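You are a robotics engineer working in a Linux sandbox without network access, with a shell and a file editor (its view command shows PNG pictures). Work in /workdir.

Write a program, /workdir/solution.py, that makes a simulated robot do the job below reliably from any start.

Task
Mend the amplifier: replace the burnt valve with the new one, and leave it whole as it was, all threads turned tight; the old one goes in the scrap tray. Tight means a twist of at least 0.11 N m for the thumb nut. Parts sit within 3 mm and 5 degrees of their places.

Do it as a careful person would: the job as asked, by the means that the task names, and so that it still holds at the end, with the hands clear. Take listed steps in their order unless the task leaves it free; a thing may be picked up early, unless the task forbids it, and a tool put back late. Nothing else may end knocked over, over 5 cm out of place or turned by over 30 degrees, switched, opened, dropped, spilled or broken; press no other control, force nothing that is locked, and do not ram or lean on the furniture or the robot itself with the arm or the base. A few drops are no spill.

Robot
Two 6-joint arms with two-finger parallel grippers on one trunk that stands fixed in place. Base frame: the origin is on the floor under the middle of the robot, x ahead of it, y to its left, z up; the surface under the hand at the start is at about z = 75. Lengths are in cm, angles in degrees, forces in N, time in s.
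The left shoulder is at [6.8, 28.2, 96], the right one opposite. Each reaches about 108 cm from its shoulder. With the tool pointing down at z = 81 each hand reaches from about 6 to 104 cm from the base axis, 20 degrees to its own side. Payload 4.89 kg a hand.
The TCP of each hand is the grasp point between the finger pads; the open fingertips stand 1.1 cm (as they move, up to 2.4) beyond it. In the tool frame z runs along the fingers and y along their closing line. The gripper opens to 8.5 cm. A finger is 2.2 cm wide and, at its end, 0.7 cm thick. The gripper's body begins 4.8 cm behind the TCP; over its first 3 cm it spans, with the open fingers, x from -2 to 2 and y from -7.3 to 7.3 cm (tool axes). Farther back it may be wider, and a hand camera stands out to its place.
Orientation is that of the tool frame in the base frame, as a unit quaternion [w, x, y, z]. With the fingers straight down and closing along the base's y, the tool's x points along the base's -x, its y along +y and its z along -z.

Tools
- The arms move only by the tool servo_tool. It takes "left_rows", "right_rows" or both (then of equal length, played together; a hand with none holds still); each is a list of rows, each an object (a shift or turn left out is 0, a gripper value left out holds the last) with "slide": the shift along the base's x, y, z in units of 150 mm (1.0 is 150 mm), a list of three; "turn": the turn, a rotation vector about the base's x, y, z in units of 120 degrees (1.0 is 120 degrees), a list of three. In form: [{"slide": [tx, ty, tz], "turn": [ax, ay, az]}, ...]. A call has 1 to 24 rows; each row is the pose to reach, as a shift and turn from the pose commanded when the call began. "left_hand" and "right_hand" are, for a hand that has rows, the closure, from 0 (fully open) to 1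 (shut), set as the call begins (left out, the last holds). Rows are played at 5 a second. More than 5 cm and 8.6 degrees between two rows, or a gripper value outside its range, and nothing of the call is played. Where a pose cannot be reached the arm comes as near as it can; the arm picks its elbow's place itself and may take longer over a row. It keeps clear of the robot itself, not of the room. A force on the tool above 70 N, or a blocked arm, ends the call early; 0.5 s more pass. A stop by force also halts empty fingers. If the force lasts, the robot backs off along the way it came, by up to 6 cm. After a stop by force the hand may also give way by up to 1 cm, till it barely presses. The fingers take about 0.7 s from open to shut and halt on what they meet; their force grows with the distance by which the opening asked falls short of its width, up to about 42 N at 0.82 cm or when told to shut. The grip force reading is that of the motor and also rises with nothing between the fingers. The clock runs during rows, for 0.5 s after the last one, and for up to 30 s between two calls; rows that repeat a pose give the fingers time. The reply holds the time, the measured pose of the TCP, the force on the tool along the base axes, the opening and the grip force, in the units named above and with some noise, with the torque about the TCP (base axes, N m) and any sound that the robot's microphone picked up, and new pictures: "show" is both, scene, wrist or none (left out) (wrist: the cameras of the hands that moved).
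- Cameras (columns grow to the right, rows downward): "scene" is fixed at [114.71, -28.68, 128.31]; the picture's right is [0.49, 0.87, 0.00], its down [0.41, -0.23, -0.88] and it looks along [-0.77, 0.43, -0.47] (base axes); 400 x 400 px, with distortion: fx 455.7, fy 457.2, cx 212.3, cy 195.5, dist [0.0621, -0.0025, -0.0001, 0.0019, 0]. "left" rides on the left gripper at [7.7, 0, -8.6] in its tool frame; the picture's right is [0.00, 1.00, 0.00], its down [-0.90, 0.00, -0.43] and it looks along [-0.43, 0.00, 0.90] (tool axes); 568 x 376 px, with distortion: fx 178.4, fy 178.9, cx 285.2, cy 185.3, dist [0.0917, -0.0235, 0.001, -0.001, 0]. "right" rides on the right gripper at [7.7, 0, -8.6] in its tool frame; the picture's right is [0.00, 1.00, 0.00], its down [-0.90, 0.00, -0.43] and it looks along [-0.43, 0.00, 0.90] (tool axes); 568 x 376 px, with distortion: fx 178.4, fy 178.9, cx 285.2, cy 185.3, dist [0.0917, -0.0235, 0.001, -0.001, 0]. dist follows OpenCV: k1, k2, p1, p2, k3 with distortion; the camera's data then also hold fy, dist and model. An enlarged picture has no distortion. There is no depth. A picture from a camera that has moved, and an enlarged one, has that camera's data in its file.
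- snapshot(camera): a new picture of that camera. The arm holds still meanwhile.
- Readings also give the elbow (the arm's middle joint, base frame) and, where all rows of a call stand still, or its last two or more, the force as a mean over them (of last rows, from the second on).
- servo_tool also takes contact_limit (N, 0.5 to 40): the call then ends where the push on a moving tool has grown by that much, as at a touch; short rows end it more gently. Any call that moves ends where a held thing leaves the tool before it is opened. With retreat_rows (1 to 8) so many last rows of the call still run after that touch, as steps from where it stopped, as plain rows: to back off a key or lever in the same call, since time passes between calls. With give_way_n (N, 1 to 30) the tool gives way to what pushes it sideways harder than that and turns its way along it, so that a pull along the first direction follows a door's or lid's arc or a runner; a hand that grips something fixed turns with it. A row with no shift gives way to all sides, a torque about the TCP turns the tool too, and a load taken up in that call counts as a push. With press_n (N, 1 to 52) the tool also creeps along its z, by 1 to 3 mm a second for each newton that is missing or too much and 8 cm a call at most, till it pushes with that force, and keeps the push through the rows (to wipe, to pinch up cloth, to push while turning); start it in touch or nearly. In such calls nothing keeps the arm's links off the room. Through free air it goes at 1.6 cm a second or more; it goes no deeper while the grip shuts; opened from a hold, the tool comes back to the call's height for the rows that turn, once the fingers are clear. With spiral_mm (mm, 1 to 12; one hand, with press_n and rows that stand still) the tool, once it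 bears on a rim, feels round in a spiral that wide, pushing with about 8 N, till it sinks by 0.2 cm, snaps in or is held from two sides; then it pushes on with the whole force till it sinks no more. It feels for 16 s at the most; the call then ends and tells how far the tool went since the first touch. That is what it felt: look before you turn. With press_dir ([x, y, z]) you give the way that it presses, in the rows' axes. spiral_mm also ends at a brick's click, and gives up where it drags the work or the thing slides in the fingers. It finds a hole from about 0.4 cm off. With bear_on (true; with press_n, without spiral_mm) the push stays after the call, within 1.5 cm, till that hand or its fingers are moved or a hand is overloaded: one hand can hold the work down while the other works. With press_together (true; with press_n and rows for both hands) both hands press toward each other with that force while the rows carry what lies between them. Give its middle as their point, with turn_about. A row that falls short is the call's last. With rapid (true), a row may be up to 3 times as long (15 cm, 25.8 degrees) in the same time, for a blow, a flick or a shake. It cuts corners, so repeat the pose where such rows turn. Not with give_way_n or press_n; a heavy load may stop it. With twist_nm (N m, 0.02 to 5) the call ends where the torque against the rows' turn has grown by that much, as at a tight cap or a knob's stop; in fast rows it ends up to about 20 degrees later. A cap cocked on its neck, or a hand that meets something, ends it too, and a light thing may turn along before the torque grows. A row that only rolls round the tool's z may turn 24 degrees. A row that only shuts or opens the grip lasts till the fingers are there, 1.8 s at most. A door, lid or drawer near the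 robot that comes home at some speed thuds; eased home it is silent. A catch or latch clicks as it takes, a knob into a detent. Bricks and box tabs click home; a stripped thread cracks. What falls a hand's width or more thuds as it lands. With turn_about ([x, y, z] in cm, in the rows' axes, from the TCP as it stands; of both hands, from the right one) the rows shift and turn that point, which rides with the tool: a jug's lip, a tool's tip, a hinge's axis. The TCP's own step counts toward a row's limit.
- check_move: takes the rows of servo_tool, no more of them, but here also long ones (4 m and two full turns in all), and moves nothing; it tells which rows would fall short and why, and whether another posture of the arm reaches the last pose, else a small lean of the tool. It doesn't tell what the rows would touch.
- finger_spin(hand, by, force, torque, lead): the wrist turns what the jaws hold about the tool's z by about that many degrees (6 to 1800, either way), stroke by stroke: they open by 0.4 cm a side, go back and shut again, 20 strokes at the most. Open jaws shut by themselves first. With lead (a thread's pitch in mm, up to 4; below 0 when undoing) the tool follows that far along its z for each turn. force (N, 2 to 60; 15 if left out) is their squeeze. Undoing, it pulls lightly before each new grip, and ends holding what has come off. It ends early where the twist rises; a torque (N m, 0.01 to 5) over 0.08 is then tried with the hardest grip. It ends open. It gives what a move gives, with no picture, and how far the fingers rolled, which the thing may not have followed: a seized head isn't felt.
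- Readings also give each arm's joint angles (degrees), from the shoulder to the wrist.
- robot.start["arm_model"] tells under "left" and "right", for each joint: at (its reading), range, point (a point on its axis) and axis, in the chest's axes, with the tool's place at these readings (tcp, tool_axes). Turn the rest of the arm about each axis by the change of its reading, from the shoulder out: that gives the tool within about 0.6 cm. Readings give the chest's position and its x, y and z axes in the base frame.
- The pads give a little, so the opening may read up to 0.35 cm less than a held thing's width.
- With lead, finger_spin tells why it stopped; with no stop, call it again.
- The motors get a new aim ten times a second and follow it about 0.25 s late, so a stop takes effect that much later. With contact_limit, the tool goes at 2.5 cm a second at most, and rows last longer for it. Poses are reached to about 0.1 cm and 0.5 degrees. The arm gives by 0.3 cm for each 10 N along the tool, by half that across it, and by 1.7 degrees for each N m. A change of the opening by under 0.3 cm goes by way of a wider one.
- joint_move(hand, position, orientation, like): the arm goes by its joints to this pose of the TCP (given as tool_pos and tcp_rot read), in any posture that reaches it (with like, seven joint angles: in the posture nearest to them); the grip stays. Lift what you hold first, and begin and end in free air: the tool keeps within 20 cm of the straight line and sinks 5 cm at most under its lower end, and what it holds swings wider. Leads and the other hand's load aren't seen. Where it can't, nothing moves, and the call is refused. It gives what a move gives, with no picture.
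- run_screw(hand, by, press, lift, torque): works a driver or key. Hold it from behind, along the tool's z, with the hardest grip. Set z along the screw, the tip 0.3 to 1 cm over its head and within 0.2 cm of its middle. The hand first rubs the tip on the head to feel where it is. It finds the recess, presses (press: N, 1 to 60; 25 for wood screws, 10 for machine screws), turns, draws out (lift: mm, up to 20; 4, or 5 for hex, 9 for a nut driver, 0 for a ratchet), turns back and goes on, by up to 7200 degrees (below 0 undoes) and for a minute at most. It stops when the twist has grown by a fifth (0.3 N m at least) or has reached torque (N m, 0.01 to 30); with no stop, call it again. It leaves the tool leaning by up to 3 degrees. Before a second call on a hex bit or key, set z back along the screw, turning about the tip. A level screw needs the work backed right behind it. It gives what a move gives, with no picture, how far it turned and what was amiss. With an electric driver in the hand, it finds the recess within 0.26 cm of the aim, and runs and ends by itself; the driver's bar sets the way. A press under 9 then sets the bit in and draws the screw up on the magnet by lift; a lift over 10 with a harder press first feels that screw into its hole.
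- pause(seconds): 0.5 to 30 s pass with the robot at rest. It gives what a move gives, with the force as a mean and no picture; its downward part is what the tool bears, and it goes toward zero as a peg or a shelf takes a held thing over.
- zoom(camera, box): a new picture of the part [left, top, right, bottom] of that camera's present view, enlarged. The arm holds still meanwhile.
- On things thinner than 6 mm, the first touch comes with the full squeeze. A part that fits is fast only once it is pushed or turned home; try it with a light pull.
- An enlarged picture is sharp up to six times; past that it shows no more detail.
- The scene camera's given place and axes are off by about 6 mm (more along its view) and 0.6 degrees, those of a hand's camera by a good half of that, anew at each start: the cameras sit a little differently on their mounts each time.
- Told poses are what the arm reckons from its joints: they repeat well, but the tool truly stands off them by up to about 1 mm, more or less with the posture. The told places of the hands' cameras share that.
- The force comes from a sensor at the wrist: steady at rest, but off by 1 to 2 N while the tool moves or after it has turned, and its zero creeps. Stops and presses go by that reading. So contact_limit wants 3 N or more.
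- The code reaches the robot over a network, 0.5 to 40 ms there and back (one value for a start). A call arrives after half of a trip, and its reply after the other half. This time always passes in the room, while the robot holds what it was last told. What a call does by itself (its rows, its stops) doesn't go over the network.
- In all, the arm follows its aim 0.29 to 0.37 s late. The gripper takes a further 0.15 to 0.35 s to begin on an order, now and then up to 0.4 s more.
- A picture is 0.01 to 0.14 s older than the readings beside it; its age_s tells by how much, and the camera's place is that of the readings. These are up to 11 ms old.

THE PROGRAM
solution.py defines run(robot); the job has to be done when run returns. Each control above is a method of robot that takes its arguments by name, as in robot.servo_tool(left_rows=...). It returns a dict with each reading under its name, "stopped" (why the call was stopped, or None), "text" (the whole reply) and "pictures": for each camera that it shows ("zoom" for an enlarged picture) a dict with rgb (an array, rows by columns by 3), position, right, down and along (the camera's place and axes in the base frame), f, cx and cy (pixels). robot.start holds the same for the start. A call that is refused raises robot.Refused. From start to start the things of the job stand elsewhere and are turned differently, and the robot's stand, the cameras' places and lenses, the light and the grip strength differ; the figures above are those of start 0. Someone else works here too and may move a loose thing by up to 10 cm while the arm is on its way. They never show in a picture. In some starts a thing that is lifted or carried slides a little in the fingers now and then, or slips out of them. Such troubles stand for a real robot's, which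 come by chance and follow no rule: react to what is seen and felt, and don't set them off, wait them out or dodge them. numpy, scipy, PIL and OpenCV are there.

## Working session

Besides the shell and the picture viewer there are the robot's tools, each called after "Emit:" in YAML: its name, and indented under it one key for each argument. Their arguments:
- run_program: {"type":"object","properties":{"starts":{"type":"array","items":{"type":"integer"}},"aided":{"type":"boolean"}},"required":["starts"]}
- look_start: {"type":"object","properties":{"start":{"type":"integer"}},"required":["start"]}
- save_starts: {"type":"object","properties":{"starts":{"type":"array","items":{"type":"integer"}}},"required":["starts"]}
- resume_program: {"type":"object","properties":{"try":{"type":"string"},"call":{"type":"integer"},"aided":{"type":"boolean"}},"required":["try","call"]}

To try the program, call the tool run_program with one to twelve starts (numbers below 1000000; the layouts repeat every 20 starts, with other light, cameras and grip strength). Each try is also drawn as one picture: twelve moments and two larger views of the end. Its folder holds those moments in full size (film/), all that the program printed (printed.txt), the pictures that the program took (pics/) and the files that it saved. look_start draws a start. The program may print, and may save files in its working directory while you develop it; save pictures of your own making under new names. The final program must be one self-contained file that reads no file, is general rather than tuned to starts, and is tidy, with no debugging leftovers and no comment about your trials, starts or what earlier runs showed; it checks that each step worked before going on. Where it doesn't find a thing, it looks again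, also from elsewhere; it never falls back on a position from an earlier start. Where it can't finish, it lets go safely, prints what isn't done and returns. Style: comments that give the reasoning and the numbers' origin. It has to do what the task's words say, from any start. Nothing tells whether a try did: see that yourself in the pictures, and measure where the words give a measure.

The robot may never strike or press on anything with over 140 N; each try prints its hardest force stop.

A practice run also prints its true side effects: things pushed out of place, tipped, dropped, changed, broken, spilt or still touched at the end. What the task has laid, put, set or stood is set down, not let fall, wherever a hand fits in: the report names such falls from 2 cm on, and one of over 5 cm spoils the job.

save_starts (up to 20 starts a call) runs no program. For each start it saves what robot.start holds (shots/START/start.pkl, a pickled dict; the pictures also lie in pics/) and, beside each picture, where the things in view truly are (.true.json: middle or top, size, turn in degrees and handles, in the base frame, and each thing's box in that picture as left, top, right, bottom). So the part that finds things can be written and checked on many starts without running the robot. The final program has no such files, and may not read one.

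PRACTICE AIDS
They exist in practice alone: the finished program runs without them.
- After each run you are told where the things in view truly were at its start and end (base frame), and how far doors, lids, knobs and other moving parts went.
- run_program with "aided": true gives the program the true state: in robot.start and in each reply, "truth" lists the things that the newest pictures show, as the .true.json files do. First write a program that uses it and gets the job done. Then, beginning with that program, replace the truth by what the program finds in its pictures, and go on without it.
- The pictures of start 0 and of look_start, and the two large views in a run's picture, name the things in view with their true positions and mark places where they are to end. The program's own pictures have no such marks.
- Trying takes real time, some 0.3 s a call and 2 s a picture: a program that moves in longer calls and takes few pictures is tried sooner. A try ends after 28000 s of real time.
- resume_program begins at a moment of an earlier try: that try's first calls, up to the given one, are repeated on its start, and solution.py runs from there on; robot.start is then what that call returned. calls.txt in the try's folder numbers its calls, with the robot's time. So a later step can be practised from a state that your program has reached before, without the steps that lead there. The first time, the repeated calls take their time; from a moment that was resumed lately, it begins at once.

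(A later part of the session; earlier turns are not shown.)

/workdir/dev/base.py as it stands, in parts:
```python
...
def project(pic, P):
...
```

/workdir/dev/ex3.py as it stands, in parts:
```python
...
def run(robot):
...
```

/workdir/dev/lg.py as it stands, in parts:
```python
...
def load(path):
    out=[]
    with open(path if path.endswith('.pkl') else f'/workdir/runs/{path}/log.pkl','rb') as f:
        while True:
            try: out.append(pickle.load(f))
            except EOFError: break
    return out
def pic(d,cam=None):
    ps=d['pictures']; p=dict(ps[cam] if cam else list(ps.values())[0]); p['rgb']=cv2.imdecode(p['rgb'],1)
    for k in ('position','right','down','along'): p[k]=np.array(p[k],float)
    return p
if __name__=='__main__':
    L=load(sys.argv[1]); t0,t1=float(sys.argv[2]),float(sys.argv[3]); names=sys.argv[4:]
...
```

```bash
cd /workdir; python3 - <<'E'
import sys; sys.path.insert(0,'dev')
from lg import *
for s in ['014_start0','014_start15']+[f'015_start{i}' for i in range(1,13)]:
    L=load(s); o=[]
    for i,(n,t,k,d) in enumerate(L):
        if n=='finger_spin':
            e=L[i+1][3]; o.append((d['left_width'],d['left_gripper_force'],e['left_width'],e['left_gripper_force'],e['left_wrist_force']))
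    print(s,o)
L=load('015_start10')
for i in (33,34): print(L[i][3]['text'])
E
```

```text
014_start0 [(2.11, 41.4, 2.11, 41.2, [2.9, 4.2, -2.3]), (2.18, 41.3, 2.18, 41.6, [2.9, 4.3, -2.4])]
014_start15 [(2.21, 31.6, 2.21, 32.3, [9.1, 1.7, 2.4]), (2.11, 31.3, 2.11, 31.6, [8.6, 1.7, 2.7])]
015_start1 [(2.16, 24.9, 2.16, 25.1, [-7.5, -3.6, -4.9]), (2.12, 24.8, 2.12, 24.5, [-7.5, -3.7, -4.7])]
015_start2 [(2.2, 30.0, 2.2, 29.8, [-1.2, -17.9, -18.3]), (2.16, 30.2, 2.16, 29.5, [-0.7, -16.4, -17.7])]
015_start3 [(2.12, 29.0, 2.12, 28.5, [0.2, 5.7, -4.6]), (2.2, 29.0, 2.2, 28.9, [0.6, 4.9, -4.3])]
015_start4 [(2.17, 43.1, 2.17, 42.9, [2.4, -4.5, -2.5]), (2.17, 42.6, 2.17, 42.4, [1.4, -4.1, -1.9])]
015_start5 [(2.12, 27.7, 2.12, 27.9, [-8.0, 8.0, -2.8]), (2.16, 27.1, 2.16, 27.2, [-7.9, 8.5, -2.6])]
015_start6 [(2.13, 35.5, 2.13, 36.4, [-4.5, -0.7, 5.1]), (2.19, 35.9, 2.19, 35.3, [-4.8, -1.1, 4.5])]
015_start7 [(2.17, 31.9, 2.17, 31.4, [-5.4, -6.1, 0.3]), (2.13, 31.8, 2.13, 32.0, [-5.2, -5.0, 0.3])]
015_start8 [(2.2, 37.8, 2.2, 37.8, [6.2, -4.2, -10.9]), (2.12, 38.2, 2.12, 37.9, [7.3, -5.8, -10.3])]
015_start9 [(2.21, 41.6, 2.21, 40.9, [3.7, -0.2, -13.8]), (2.11, 40.8, 2.18, 0.2, [3.3, -0.8, -12.9])]
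015_start10 [(2.13, 44.0, 2.16, 0.0, [-1.5, -21.7, -6.0]), (2.16, 44.2, 2.16, 43.5, [-2.5, -20.5, -5.8])]
015_start11 [(2.12, 28.7, 2.12, 28.8, [0.6, -3.7, -2.3]), (2.2, 29.1, 2.2, 28.9, [0.8, -3.6, -1.0])]
015_start12 [(2.2, 24.5, 2.2, 24.5, [0.4, 5.2, 3.5]), (2.13, 25.1, 2.13, 25.0, [0.0, 4.0, 3.2])]
clock: 84.7
left_tool_pos: [71.07, 21.61, 91.58]
left_tcp_rot: [0.0, 0.935, -0.354, -0.001]
left_wrist_force: [-1.7, -21.4, -6.4]
left_ft_torque: [3.23, 0.05, 0.11]
left_width: 2.13
left_gripper_force: 44.0
left_joint angles: [6.0, 30.4, 0.0, 85.1, 115.3, 90.0, 144.5]
left_elbow: [27.3, 38.99, 132.71]
right_tool_pos: [38.01, -30.0, 111.97]
right_tcp_rot: [0.0, 0.0, 1.0, 0.0]
right_wrist_force: [-0.2, 0.1, 0.0]
right_ft_torque: [-0.03, -0.04, 0.0]
right_width: 8.53
right_gripper_force: 0.1
right_joint angles: [-2.5, -24.6, 0.0, 112.4, 87.7, 90.0, -2.5]
right_elbow: [-11.69, -40.49, 134.6]
chest position: [-0.01, -0.01, 96.01]
chest axes: [[1.0, 0.0, 0.0], [0.0, 1.0, 0.0], [0.0, 0.0, 1.0]]
fingers rolled: -310.0
strokes: 2
stopped: it has come off its thread and is still held
clock: 85.6
left_tool_pos: [70.98, 21.53, 94.0]
left_tcp_rot: [0.0, 0.935, -0.354, -0.001]
left_wrist_force: [-1.5, -21.7, -6.0]
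left_ft_torque: [3.3, 0.07, 0.14]
left_width: 2.16
left_gripper_force: 0.0
left_joint angles: [6.1, 29.0, 0.0, 83.4, 112.2, 89.9, 144.6]
left_elbow: [26.39, 39.09, 133.21]
right_tool_pos: [38.01, -30.0, 111.98]
right_tcp_rot: [0.0, 0.0, 1.0, 0.0]
right_wrist_force: [-0.5, 0.0, 0.1]
right_ft_torque: [0.0, -0.07, -0.01]
right_width: 8.53
right_gripper_force: 0.1
right_joint angles: [-2.5, -24.6, 0.0, 112.4, 87.7, 90.0, -2.5]
right_elbow: [-11.69, -40.49, 134.6]
left joints allow a turn about the tool's z of: [320.0, -30.0]
chest position: [-0.02, -0.01, 96.01]
chest axes: [[1.0, 0.0, 0.0001], [0.0, 1.0, 0.0], [-0.0001, 0.0, 1.0]]
```

```bash
cd /workdir; cat > dev/show.py <<'E'
import sys; sys.path.insert(0,'/workdir/dev')
from lg import *
def grid(ims,n,scale=1.0,out='/workdir/view/m.png'):
    w=max(i.shape[1] for i,_ in ims);h=max(i.shape[0] for i,_ in ims);w=int(w*scale);h=int(h*scale)
    G=np.zeros((h*((len(ims)+n-1)//n),w*n,3),np.uint8)
    for k,(i,t) in enumerate(ims):
        if i.ndim==2: i=np.dstack([i]*3)
        i=cv2.resize(np.ascontiguousarray(i).astype(np.uint8),None,fx=scale,fy=scale,interpolation=cv2.INTER_AREA if scale<1 else cv2.INTER_CUBIC)[:h,:w].copy()
        cv2.putText(i,t,(3,12),0,0.42,(255,255,0),1,cv2.LINE_AA)
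        G[(k//n)*h:(k//n)*h+i.shape[0],(k%n)*w:(k%n)*w+i.shape[1]]=i
    cv2.imwrite(out,G[...,::-1])
if __name__=='__main__':
    # show.py ncols scale run[,run] tag[,tag]
    ims=[]
    for r in sys.argv[3].split(','):
        for i,(n,t,k,d) in enumerate(load(r)):
            if d.get('pictures') and n!='start' and any(t.startswith(x) or str(i)==x for x in sys.argv[4].split(',')):
                ims.append((pic(d)['rgb'],f'{r} {i} {t}'))
    grid(ims,int(sys.argv[1]),float(sys.argv[2])); print(len(ims))
E
python3 dev/show.py 4 0.8 014_start0 "hover,held,parked,gripped,amp,socket,seated,stud0,over t,in t,close,new"; python3 -c "
import cv2;i=cv2.imread('/workdir/view/m.png');print(i.shape);h=301*5;cv2.imwrite('/workdir/view/m1.png',i[:h]);cv2.imwrite('/workdir/view/m2.png',i[h:])"
```

```text
40
(3010, 1816, 3)
```

View /workdir/view/m1.png

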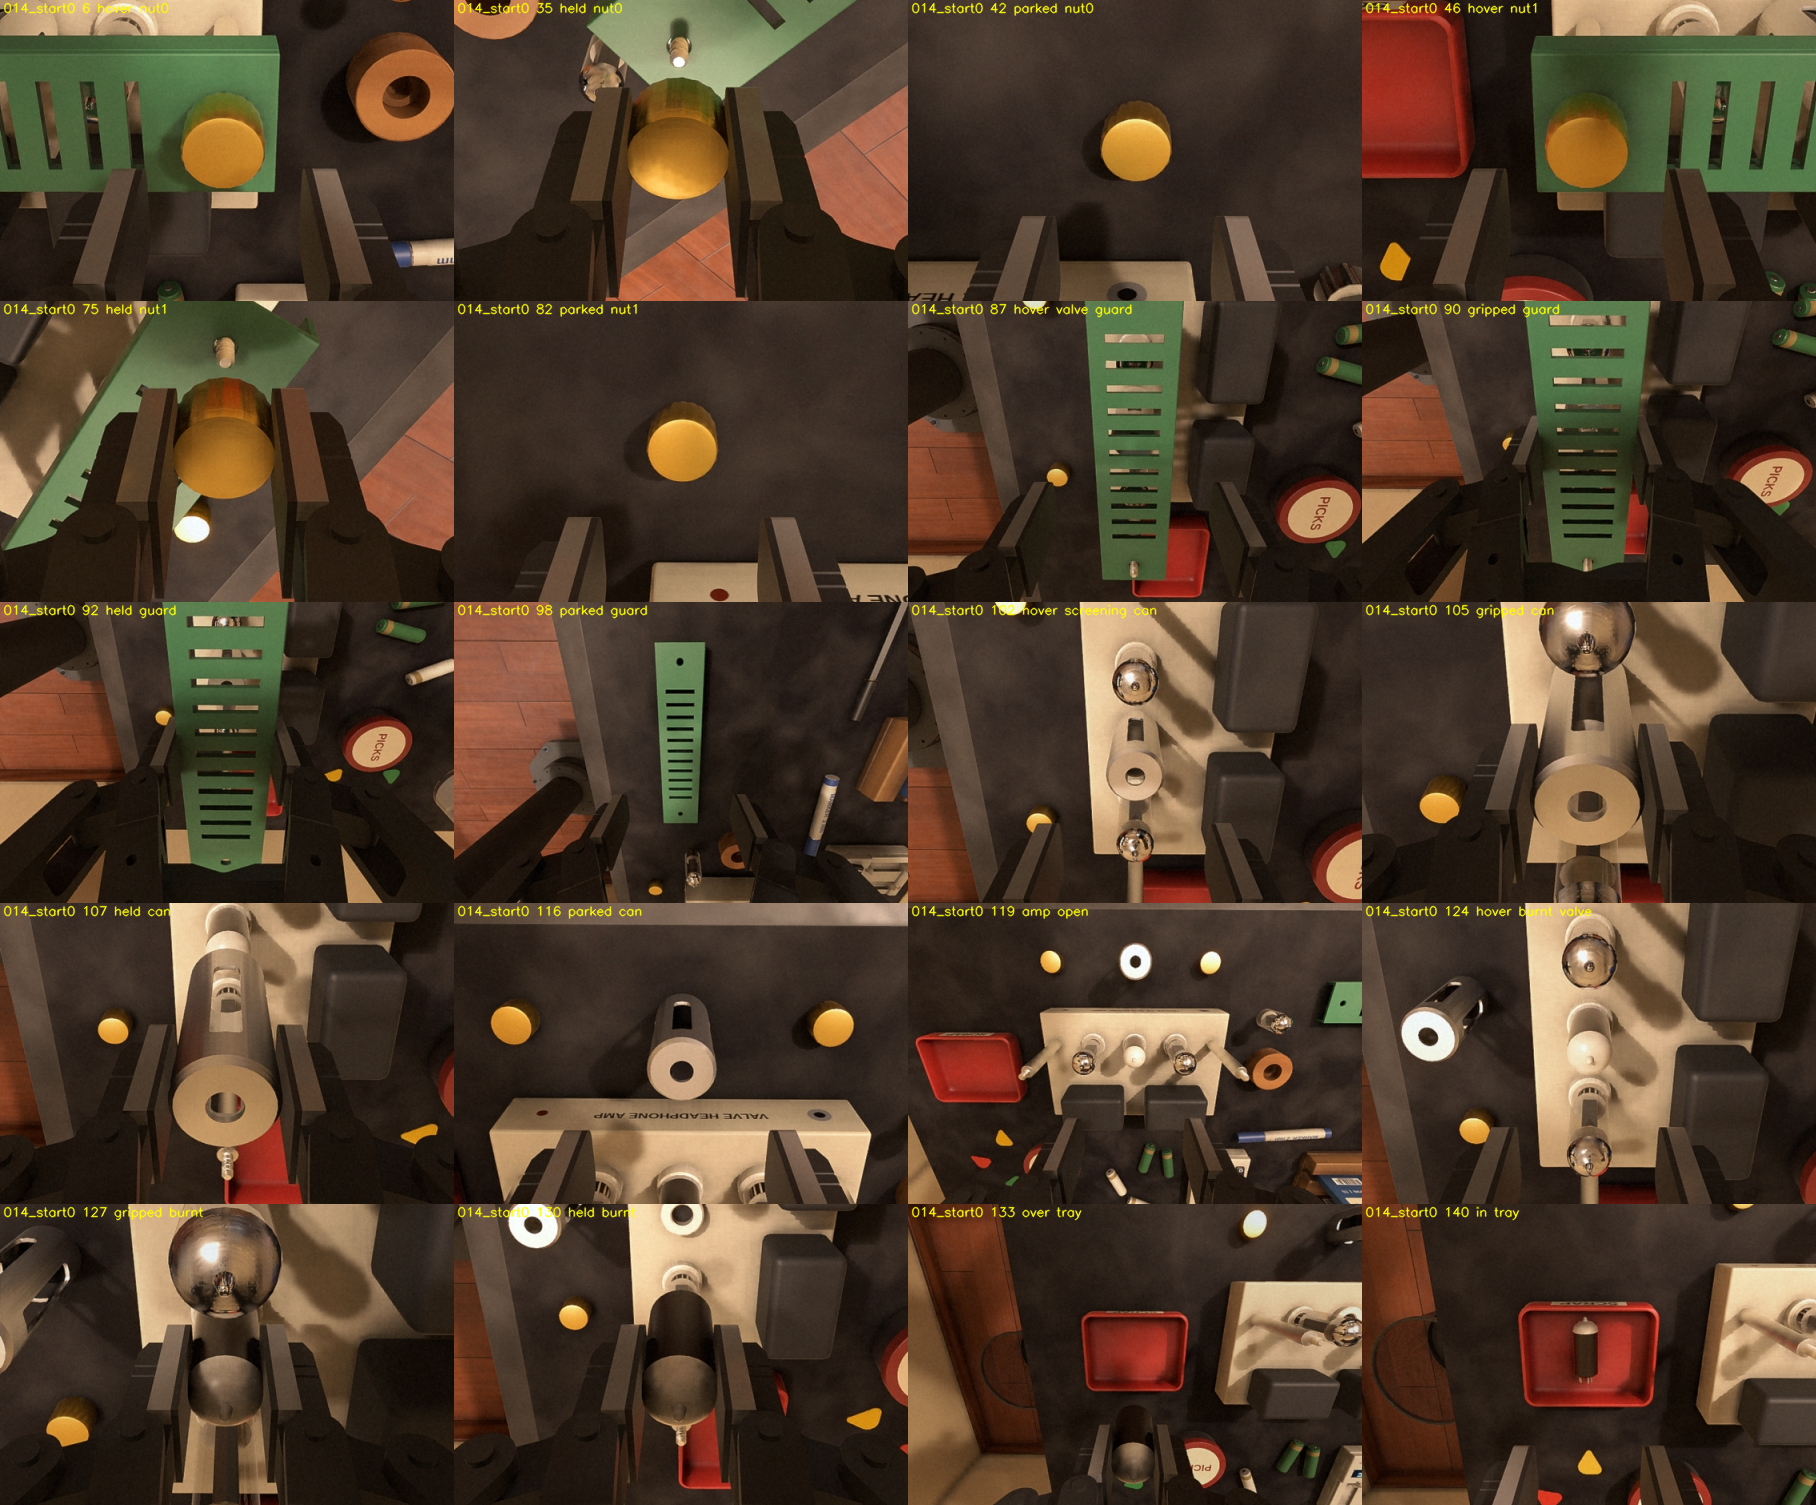

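View /workdir/view/m2.png

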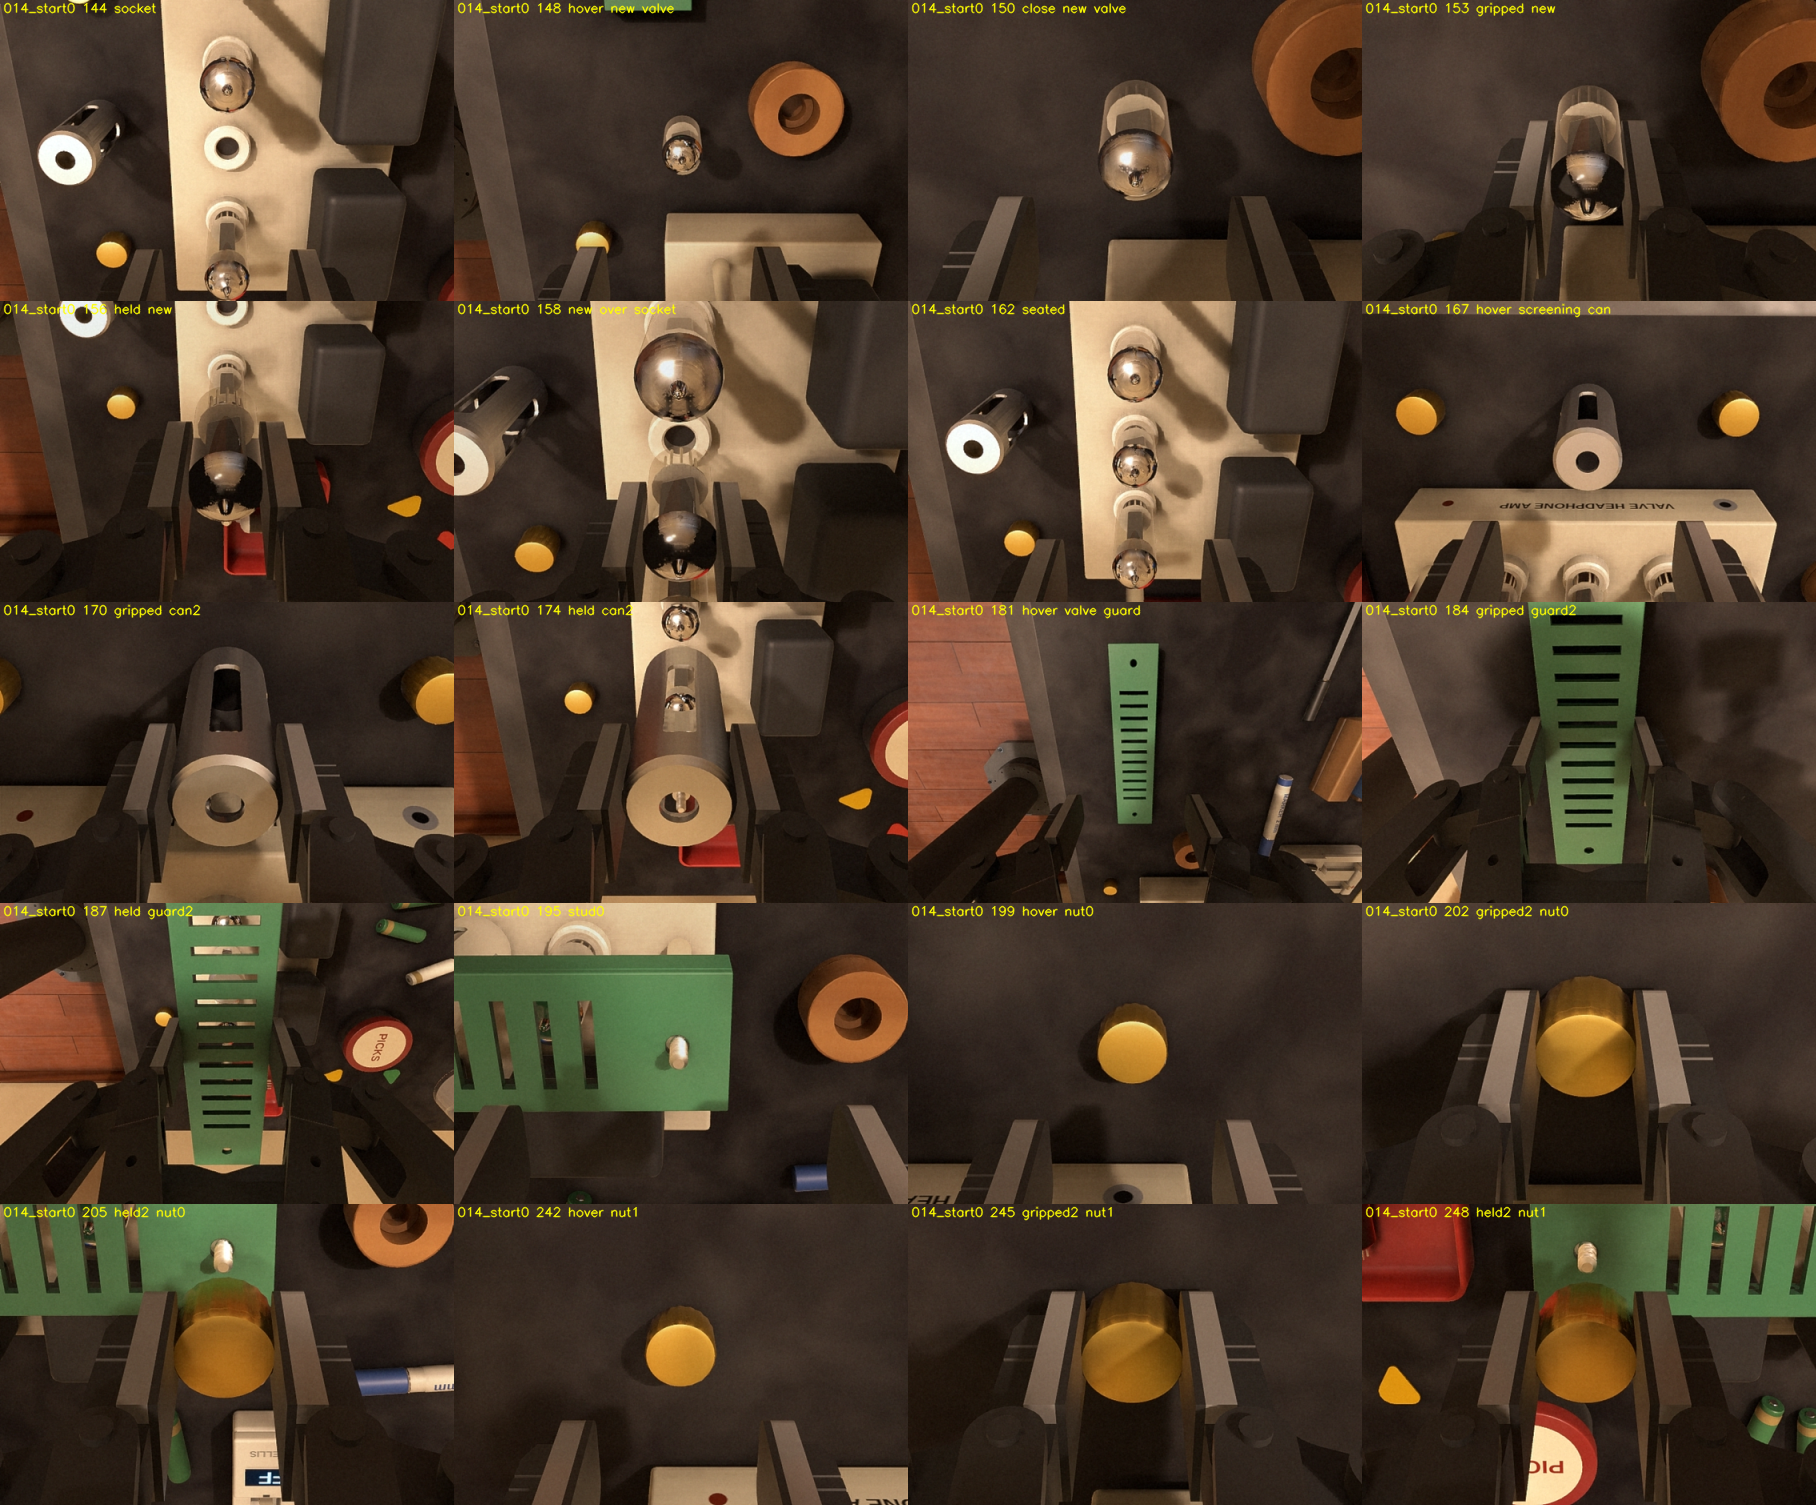

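```bash
cd /workdir; python3 - <<'E'
import sys; sys.path.insert(0,'dev')
from lg import *
L=load('015_start2')
for i,(n,t,k,d) in enumerate(L[:48]):
    if 'clock' in d: print(i,n[:4],'c' if 'contact_limit' in k else ' ',d['clock'],d['left_tool_pos'],d['left_joint angles'][6],d['left_wrist_force'],d['left_ft_torque'],d['left_width'])
E
```

```text
0 star   0.0 [58.95, 33.86, 107.0] -5.8 [0.0, 0.0, 0.0] [0.0, 0.0, 0.0] 8.52
1 serv   2.3 [58.96, 33.85, 107.0] -5.8 [0.2, -0.6, 0.2] [0.09, 0.04, -0.01] 8.52
2 serv   4.5 [75.98, 22.0, 107.98] 5.3 [0.3, -0.5, 0.3] [0.08, 0.06, 0.0] 8.52
4 serv   5.6 [75.94, 16.54, 107.96] 9.7 [0.4, 0.4, -0.2] [-0.05, 0.06, 0.01] 8.52
5 serv   8.1 [76.01, 16.52, 94.06] 9.6 [0.3, -0.7, 0.7] [0.09, 0.04, 0.01] 3.44
7 serv   10.3 [76.01, 16.51, 94.05] -164.9 [1.3, 9.3, 9.1] [-1.23, 0.2, 0.08] 3.44
8 serv c 12.3 [75.99, 16.49, 90.61] -164.8 [-0.4, -0.6, 0.5] [0.09, -0.05, 0.0] 3.44
9 serv   14.4 [76.0, 16.48, 90.62] -164.7 [-0.4, -0.2, 0.6] [0.03, -0.05, 0.0] 2.2
10 serv   17.9 [76.01, 16.46, 90.7] 165.2 [-2.4, -20.9, -17.5] [2.5, -0.15, -0.17] 2.2
11 serv   19.1 [76.01, 16.46, 90.7] 165.3 [-0.4, -18.5, -18.0] [2.48, -0.09, -0.14] 3.28
12 serv   22.5 [76.02, 16.51, 90.7] -165.0 [-0.2, -0.7, 0.1] [0.1, -0.03, -0.02] 3.28
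13 serv   24.4 [76.03, 16.49, 90.71] -165.0 [-0.3, -0.9, -0.1] [0.1, -0.04, -0.01] 2.2
14 serv   27.9 [76.03, 16.46, 90.78] 165.2 [-0.1, -23.0, -17.5] [2.52, -0.2, -0.17] 2.2
15 serv   29.5 [76.03, 16.46, 90.78] 165.4 [-1.2, -18.8, -17.3] [2.5, -0.19, -0.15] 3.28
16 serv   33.0 [75.99, 16.5, 90.78] -164.9 [-0.1, -0.2, 0.4] [0.04, -0.01, 0.0] 3.28
17 serv   34.8 [76.0, 16.48, 90.79] -164.9 [-0.1, 0.0, 0.3] [0.01, 0.0, -0.01] 2.2
18 serv   38.3 [76.01, 16.48, 90.86] 164.8 [-1.5, -18.4, -17.8] [2.43, -0.21, -0.18] 2.2
19 serv   39.5 [76.01, 16.48, 90.86] 164.8 [-1.2, -18.2, -17.6] [2.41, -0.2, -0.16] 3.28
20 serv   43.0 [76.04, 16.52, 90.83] -165.1 [0.1, -0.1, 0.1] [0.0, 0.01, 0.0] 3.28
21 serv   44.9 [76.04, 16.48, 90.84] -165.1 [-0.3, -0.4, 0.2] [0.04, -0.03, -0.01] 2.2
22 serv   48.3 [76.03, 16.47, 90.91] 165.1 [-3.1, -20.6, -18.1] [2.47, -0.22, -0.17] 2.2
23 serv   49.6 [76.03, 16.45, 90.91] 165.2 [-1.5, -18.2, -18.2] [2.42, -0.27, -0.16] 3.28
24 serv   53.0 [76.0, 16.52, 90.87] -165.3 [-0.2, 0.0, 0.0] [-0.01, -0.02, -0.02] 3.28
25 serv   55.1 [76.01, 16.47, 90.88] -164.7 [-0.2, -0.4, 0.0] [0.03, -0.02, -0.03] 2.2
26 serv   58.5 [75.99, 16.5, 90.98] 165.0 [-1.2, -18.3, -18.0] [2.45, -0.22, -0.2] 2.2
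27 serv   60.4 [75.98, 16.5, 90.99] 165.0 [-1.3, -17.9, -18.1] [2.39, -0.2, -0.17] 3.28
28 serv   63.8 [76.02, 16.53, 91.0] -165.2 [-0.1, 0.0, 0.3] [-0.01, 0.0, -0.02] 3.28
29 serv   65.9 [76.02, 16.51, 91.01] -165.1 [0.0, -0.5, 0.2] [0.05, 0.01, -0.02] 2.2
30 serv   69.3 [76.02, 16.46, 91.08] 165.2 [-0.8, -22.7, -17.7] [2.48, -0.3, -0.18] 2.2
31 serv   71.0 [76.02, 16.46, 91.08] 165.4 [-1.6, -18.1, -17.6] [2.39, -0.25, -0.17] 3.28
32 serv   74.4 [75.98, 16.49, 91.03] -165.1 [-0.2, -0.3, 0.6] [0.03, -0.01, -0.02] 3.28
33 fing   85.4 [75.96, 16.47, 91.55] 144.9 [-2.0, -17.9, -18.4] [2.39, -0.31, -0.17] 2.2
34 serv   86.2 [76.03, 16.48, 94.0] 144.9 [-1.2, -17.9, -18.3] [2.38, -0.19, -0.18] 2.2
36 serv   88.1 [76.03, 16.46, 94.05] 10.1 [-1.2, -8.9, -9.5] [1.18, -0.2, -0.09] 2.2
37 serv   89.3 [68.06, 16.0, 93.98] 11.2 [-1.1, -8.9, -9.2] [1.19, -0.17, -0.09] 2.2
38 serv   91.0 [68.08, 16.01, 79.5] 11.2 [-0.4, -9.2, -9.3] [1.22, -0.08, -0.07] 2.2
39 serv c 92.7 [68.04, 16.01, 77.56] 11.2 [-0.1, 0.4, 1.0] [-0.08, -0.04, -0.02] 2.2
40 serv   94.6 [68.03, 16.01, 77.56] 11.2 [-0.6, 0.8, 0.6] [-0.13, -0.07, -0.02] 3.4
41 serv   95.8 [68.02, 16.03, 84.05] 11.2 [-1.0, -0.4, -0.6] [0.05, -0.14, -0.03] 3.4
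43 serv   97.3 [68.03, 15.99, 95.02] 11.2 [-0.7, 0.3, 0.1] [-0.04, -0.08, -0.03] 3.4
44 serv   99.3 [76.0, -0.53, 94.93] 21.9 [-0.7, 0.5, 0.0] [-0.09, -0.1, -0.02] 3.4
45 serv   100.4 [76.0, -0.52, 93.99] 21.8 [-0.7, 0.2, 0.4] [-0.04, -0.08, -0.03] 3.4
47 serv   102.7 [76.04, -0.54, 94.02] -164.8 [-0.1, 9.1, 9.3] [-1.22, 0.0, 0.08] 3.4
```

```bash
cd /workdir; cat > dev/t1.py <<'E'
import sys; sys.path.insert(0,'dev')
from show import *
from base import project
L=load('013_start0')
d=[d for n,t,k,d in L if t=='cal3'][0]; p=pic(d); print({k:v for k,v in p.items() if k!='rgb'})
print({k:v for k,v in pic(L[0][3],'left').items() if k!='rgb'}); print(L[0][3].keys())
def plan(p,c,z,hx,hy,res):
    X,Y=np.meshgrid(np.arange(-hx,hx,res),np.arange(-hy,hy,res),indexing='ij')
    uv=project(p,np.stack([c[0]+X,c[1]+Y,X*0+z],-1)).astype(np.float32)
    im=cv2.remap(p['rgb'],uv[...,0],uv[...,1],cv2.INTER_CUBIC)
    for k in range(-int(hy),int(hy)+1): im[:10,int((k+hy)/res)]=255
    for k in range(-int(hx),int(hx)+1): im[int((k+hx)/res),:10]=255
    return im
ims=[(plan(p,[61,13],88,4,11,0.015),'cal3')]
L=load('014_start0')
p=pic(L[181][3]); ims.append((plan(p,[57,45],76.5,4,11,0.015),'parked'))
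p=pic(L[184][3]); ims.append((plan(p,[57,45],76.5,4,11,0.015),'gripped'))
grid(ims,1)
E
python3 dev/t1.py
```

```text
{'position': array([ 53.27,  13.02, 102.52]), 'right': array([ 4.0e-04,  1.0e+00, -2.4e-03]), 'down': array([9.009e-01, 7.000e-04, 4.340e-01]), 'along': array([ 0.434 , -0.0023, -0.9009]), 'f': 456.1, 'cx': 285.1, 'cy': 172.1, 'age_s': 0.049}
{'position': array([ 46.75,  31.24, 120.77]), 'right': array([ 1.6e-03,  1.0e+00, -4.0e-04]), 'down': array([ 0.902 , -0.0013,  0.4317]), 'along': array([ 0.4317, -0.0011, -0.902 ]), 'f': 178.4, 'cx': 285.2, 'cy': 185.3, 'fy': 178.9, 'dist': array([ 0.0917, -0.0235,  0.001 , -0.001 ,  0.    ]), 'model': 'radial', 'age_s': 0.035}
dict_keys(['stopped', 'text', 'clock', 'left_tool_pos', 'left_tcp_rot', 'left_wrist_force', 'left_ft_torque', 'left_width', 'left_gripper_force', 'left_joint angles', 'left_elbow', 'right_tool_pos', 'right_tcp_rot', 'right_wrist_force', 'right_ft_torque', 'right_width', 'right_gripper_force', 'right_joint angles', 'right_elbow', 'chest position', 'chest axes', 'truth', 'pictures', 'arm_model'])
```

View /workdir/view/m.png

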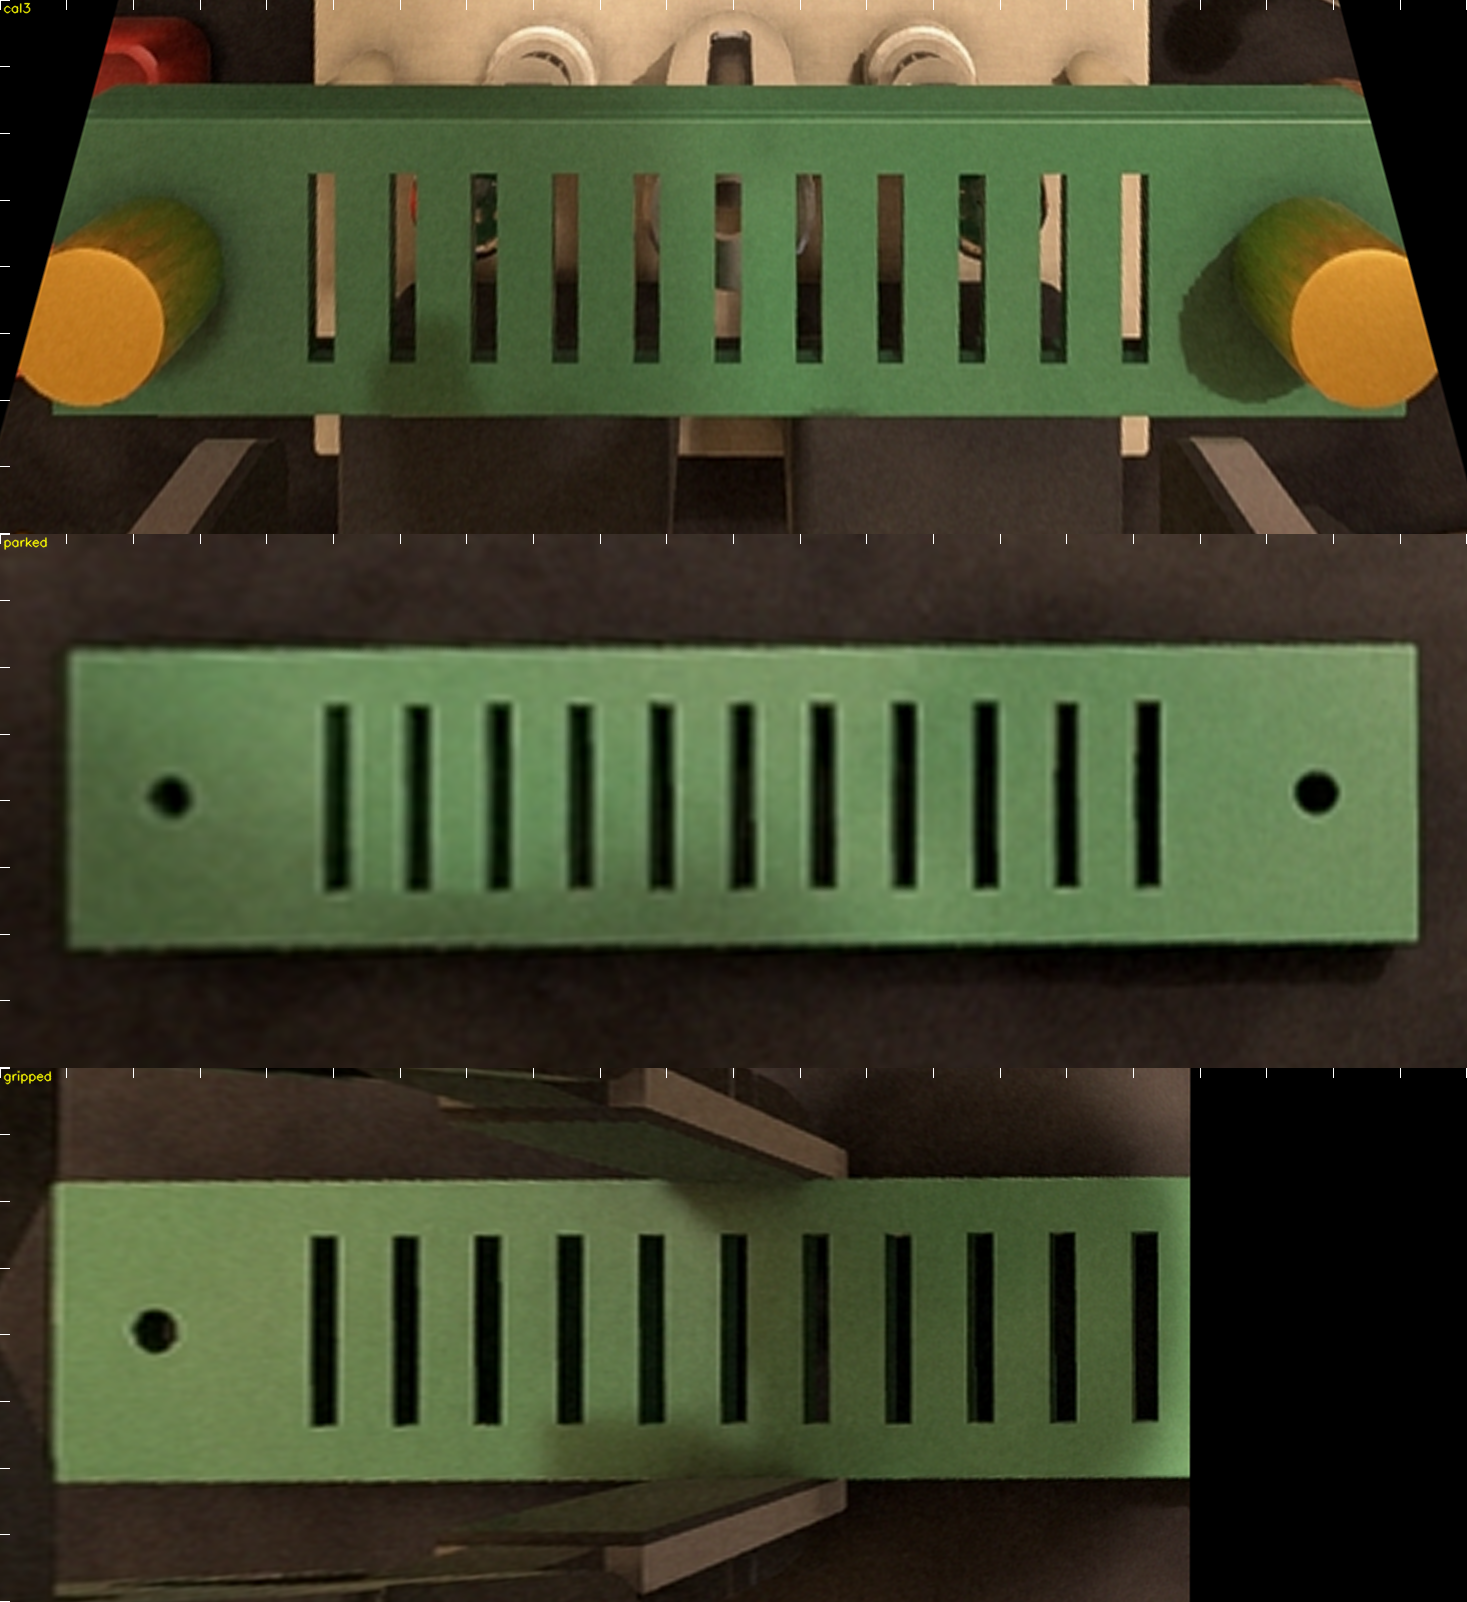

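```bash
cd /workdir; python3 - <<'E'
import glob,json,numpy as np
for f in sorted(glob.glob('runs/00[2-9]_start0/pics/*zoom.json')+glob.glob('runs/01[0-2]_start0/pics/*zoom.json')):
    j=json.load(open(f))
    if abs(j['along'][2])<0.75: print(f,j['position'],np.round(j['along'],2),j['f'])
E
python3 dev/show.py 4 0.8 015_start1,015_start2,015_start4,015_start8 "hover nut0,held2 nut0,close new,held can2,socket" | head -1;  python3 -c "
import cv2;i=cv2.imread('/workdir/view/m.png');print(i.shape)"
```

```text
runs/002_start0/pics/001_zoom.json [114.71, -28.68, 128.31] [-0.77  0.43 -0.47] 1310.2
runs/002_start0/pics/002_zoom.json [114.71, -28.68, 128.31] [-0.77  0.43 -0.47] 2770.8
runs/002_start0/pics/003_zoom.json [114.71, -28.68, 128.31] [-0.77  0.43 -0.47] 2781.5
runs/002_start0/pics/011_zoom.json [39.83, 13.01, 89.42] [ 0.71 -0.   -0.7 ] 778.4
runs/002_start0/pics/012_zoom.json [39.83, 13.01, 89.42] [ 0.71 -0.   -0.7 ] 812.4
runs/003_start0/pics/005_zoom.json [41.83, 28.53, 84.5] [ 0.71 -0.   -0.7 ] 1099.5
runs/003_start0/pics/006_zoom.json [41.83, 28.53, 84.49] [ 0.71 -0.   -0.7 ] 1107.9
runs/003_start0/pics/008_zoom.json [40.59, 28.49, 79.68] [ 0.91 -0.   -0.42] 1085.6
runs/003_start0/pics/009_zoom.json [40.59, 28.5, 79.67] [ 0.91 -0.   -0.42] 1091.1
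runs/003_start0/pics/017_zoom.json [58.74, 44.24, 84.38] [-0.   -0.71 -0.7 ] 1087.4
runs/003_start0/pics/018_zoom.json [58.74, 44.25, 84.38] [-0.   -0.71 -0.7 ] 1095.7
runs/004_start0/pics/004_zoom.json [114.71, -28.68, 128.31] [-0.77  0.43 -0.47] 2774.4
runs/004_start0/pics/007_zoom.json [114.71, -28.68, 128.31] [-0.77  0.43 -0.47] 2774.4
runs/004_start0/pics/009_zoom.json [114.71, -28.68, 128.31] [-0.77  0.43 -0.47] 2774.4
runs/004_start0/pics/013_zoom.json [114.71, -28.68, 128.31] [-0.77  0.43 -0.47] 2774.4
runs/004_start0/pics/016_zoom.json [114.71, -28.68, 128.31] [-0.77  0.43 -0.47] 2774.4
runs/004_start0/pics/019_zoom.json [114.71, -28.68, 128.31] [-0.77  0.43 -0.47] 2774.4
runs/004_start0/pics/022_zoom.json [114.71, -28.68, 128.31] [-0.77  0.43 -0.47] 2774.4
runs/004_start0/pics/025_zoom.json [114.71, -28.68, 128.31] [-0.77  0.43 -0.47] 2774.4
runs/004_start0/pics/028_zoom.json [114.71, -28.68, 128.31] [-0.77  0.43 -0.47] 2774.4
runs/004_start0/pics/030_zoom.json [114.71, -28.68, 128.31] [-0.77  0.43 -0.47] 2774.4
runs/005_start0/pics/031_zoom.json [114.71, -28.68, 128.31] [-0.77  0.43 -0.47] 2774.4
runs/006_start0/pics/098_zoom.json [114.71, -28.68, 128.31] [-0.77  0.43 -0.47] 1309.4
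runs/006_start0/pics/111_zoom.json [114.71, -28.68, 128.31] [-0.77  0.43 -0.47] 1832.3
runs/007_start0/pics/125_zoom.json [114.71, -28.68, 128.31] [-0.77  0.43 -0.47] 2774.4
runs/007_start0/pics/139_zoom.json [114.71, -28.68, 128.31] [-0.77  0.43 -0.47] 2286.9
runs/007_start0/pics/156_zoom.json [114.71, -28.68, 128.31] [-0.77  0.43 -0.47] 2770.8
runs/008_start0/pics/201_zoom.json [114.71, -28.68, 128.31] [-0.77  0.43 -0.47] 2774.4
runs/009_start0/pics/197_zoom.json [114.71, -28.68, 128.31] [-0.77  0.43 -0.47] 2774.4
runs/010_start0/pics/199_zoom.json [114.71, -28.68, 128.31] [-0.77  0.43 -0.47] 2774.4
24
(1806, 1816, 3)
```

```bash
cd /workdir; cat > dev/t2.py <<'E'
import sys,json; sys.path.insert(0,'dev')
from show import *
from base import project
def lp(f):
    j=json.load(open(f+'.json')); j={k:(np.array(v) if isinstance(v,list) else v) for k,v in j.items()}; j['rgb']=cv2.imread(f+'.png')[...,::-1].copy(); return j
def side(p,c,z0,z1,res=0.012):
    d=np.array([*c,0])-p['position']; d[2]=0; d/=np.linalg.norm(d); e=np.array([d[1],-d[0],0])
    Zs,S=np.meshgrid(np.arange(z1,z0,-res),np.arange(-2,2,res),indexing='ij')
    uv=project(p,np.array([*c,0])+S[...,None]*e+Zs[...,None]*[0,0,1]).astype(np.float32)
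    im=cv2.remap(p['rgb'],uv[...,0],uv[...,1],cv2.INTER_CUBIC)
    im=np.clip(255*(im/255.)**0.7,0,255).astype(np.uint8)
    for k in np.arange(np.ceil(z0),z1,0.5): im[min(int((z1-k)/res),im.shape[0]-1),:(20 if k%1==0 else 8)]=(0,255,255)
    for k in (-1,0,1): im[:10,int((k+2)/res)]=(0,255,255)
    return im
ims=[(side(lp('runs/003_start0/pics/'+f),[58.7,28.5],74.5,81.5),f) for f in ('005_zoom','008_zoom','009_zoom','017_zoom')]
grid(ims,4,out='view/m1.png')
E
python3 dev/t2.py
```

```text
(no output)
```

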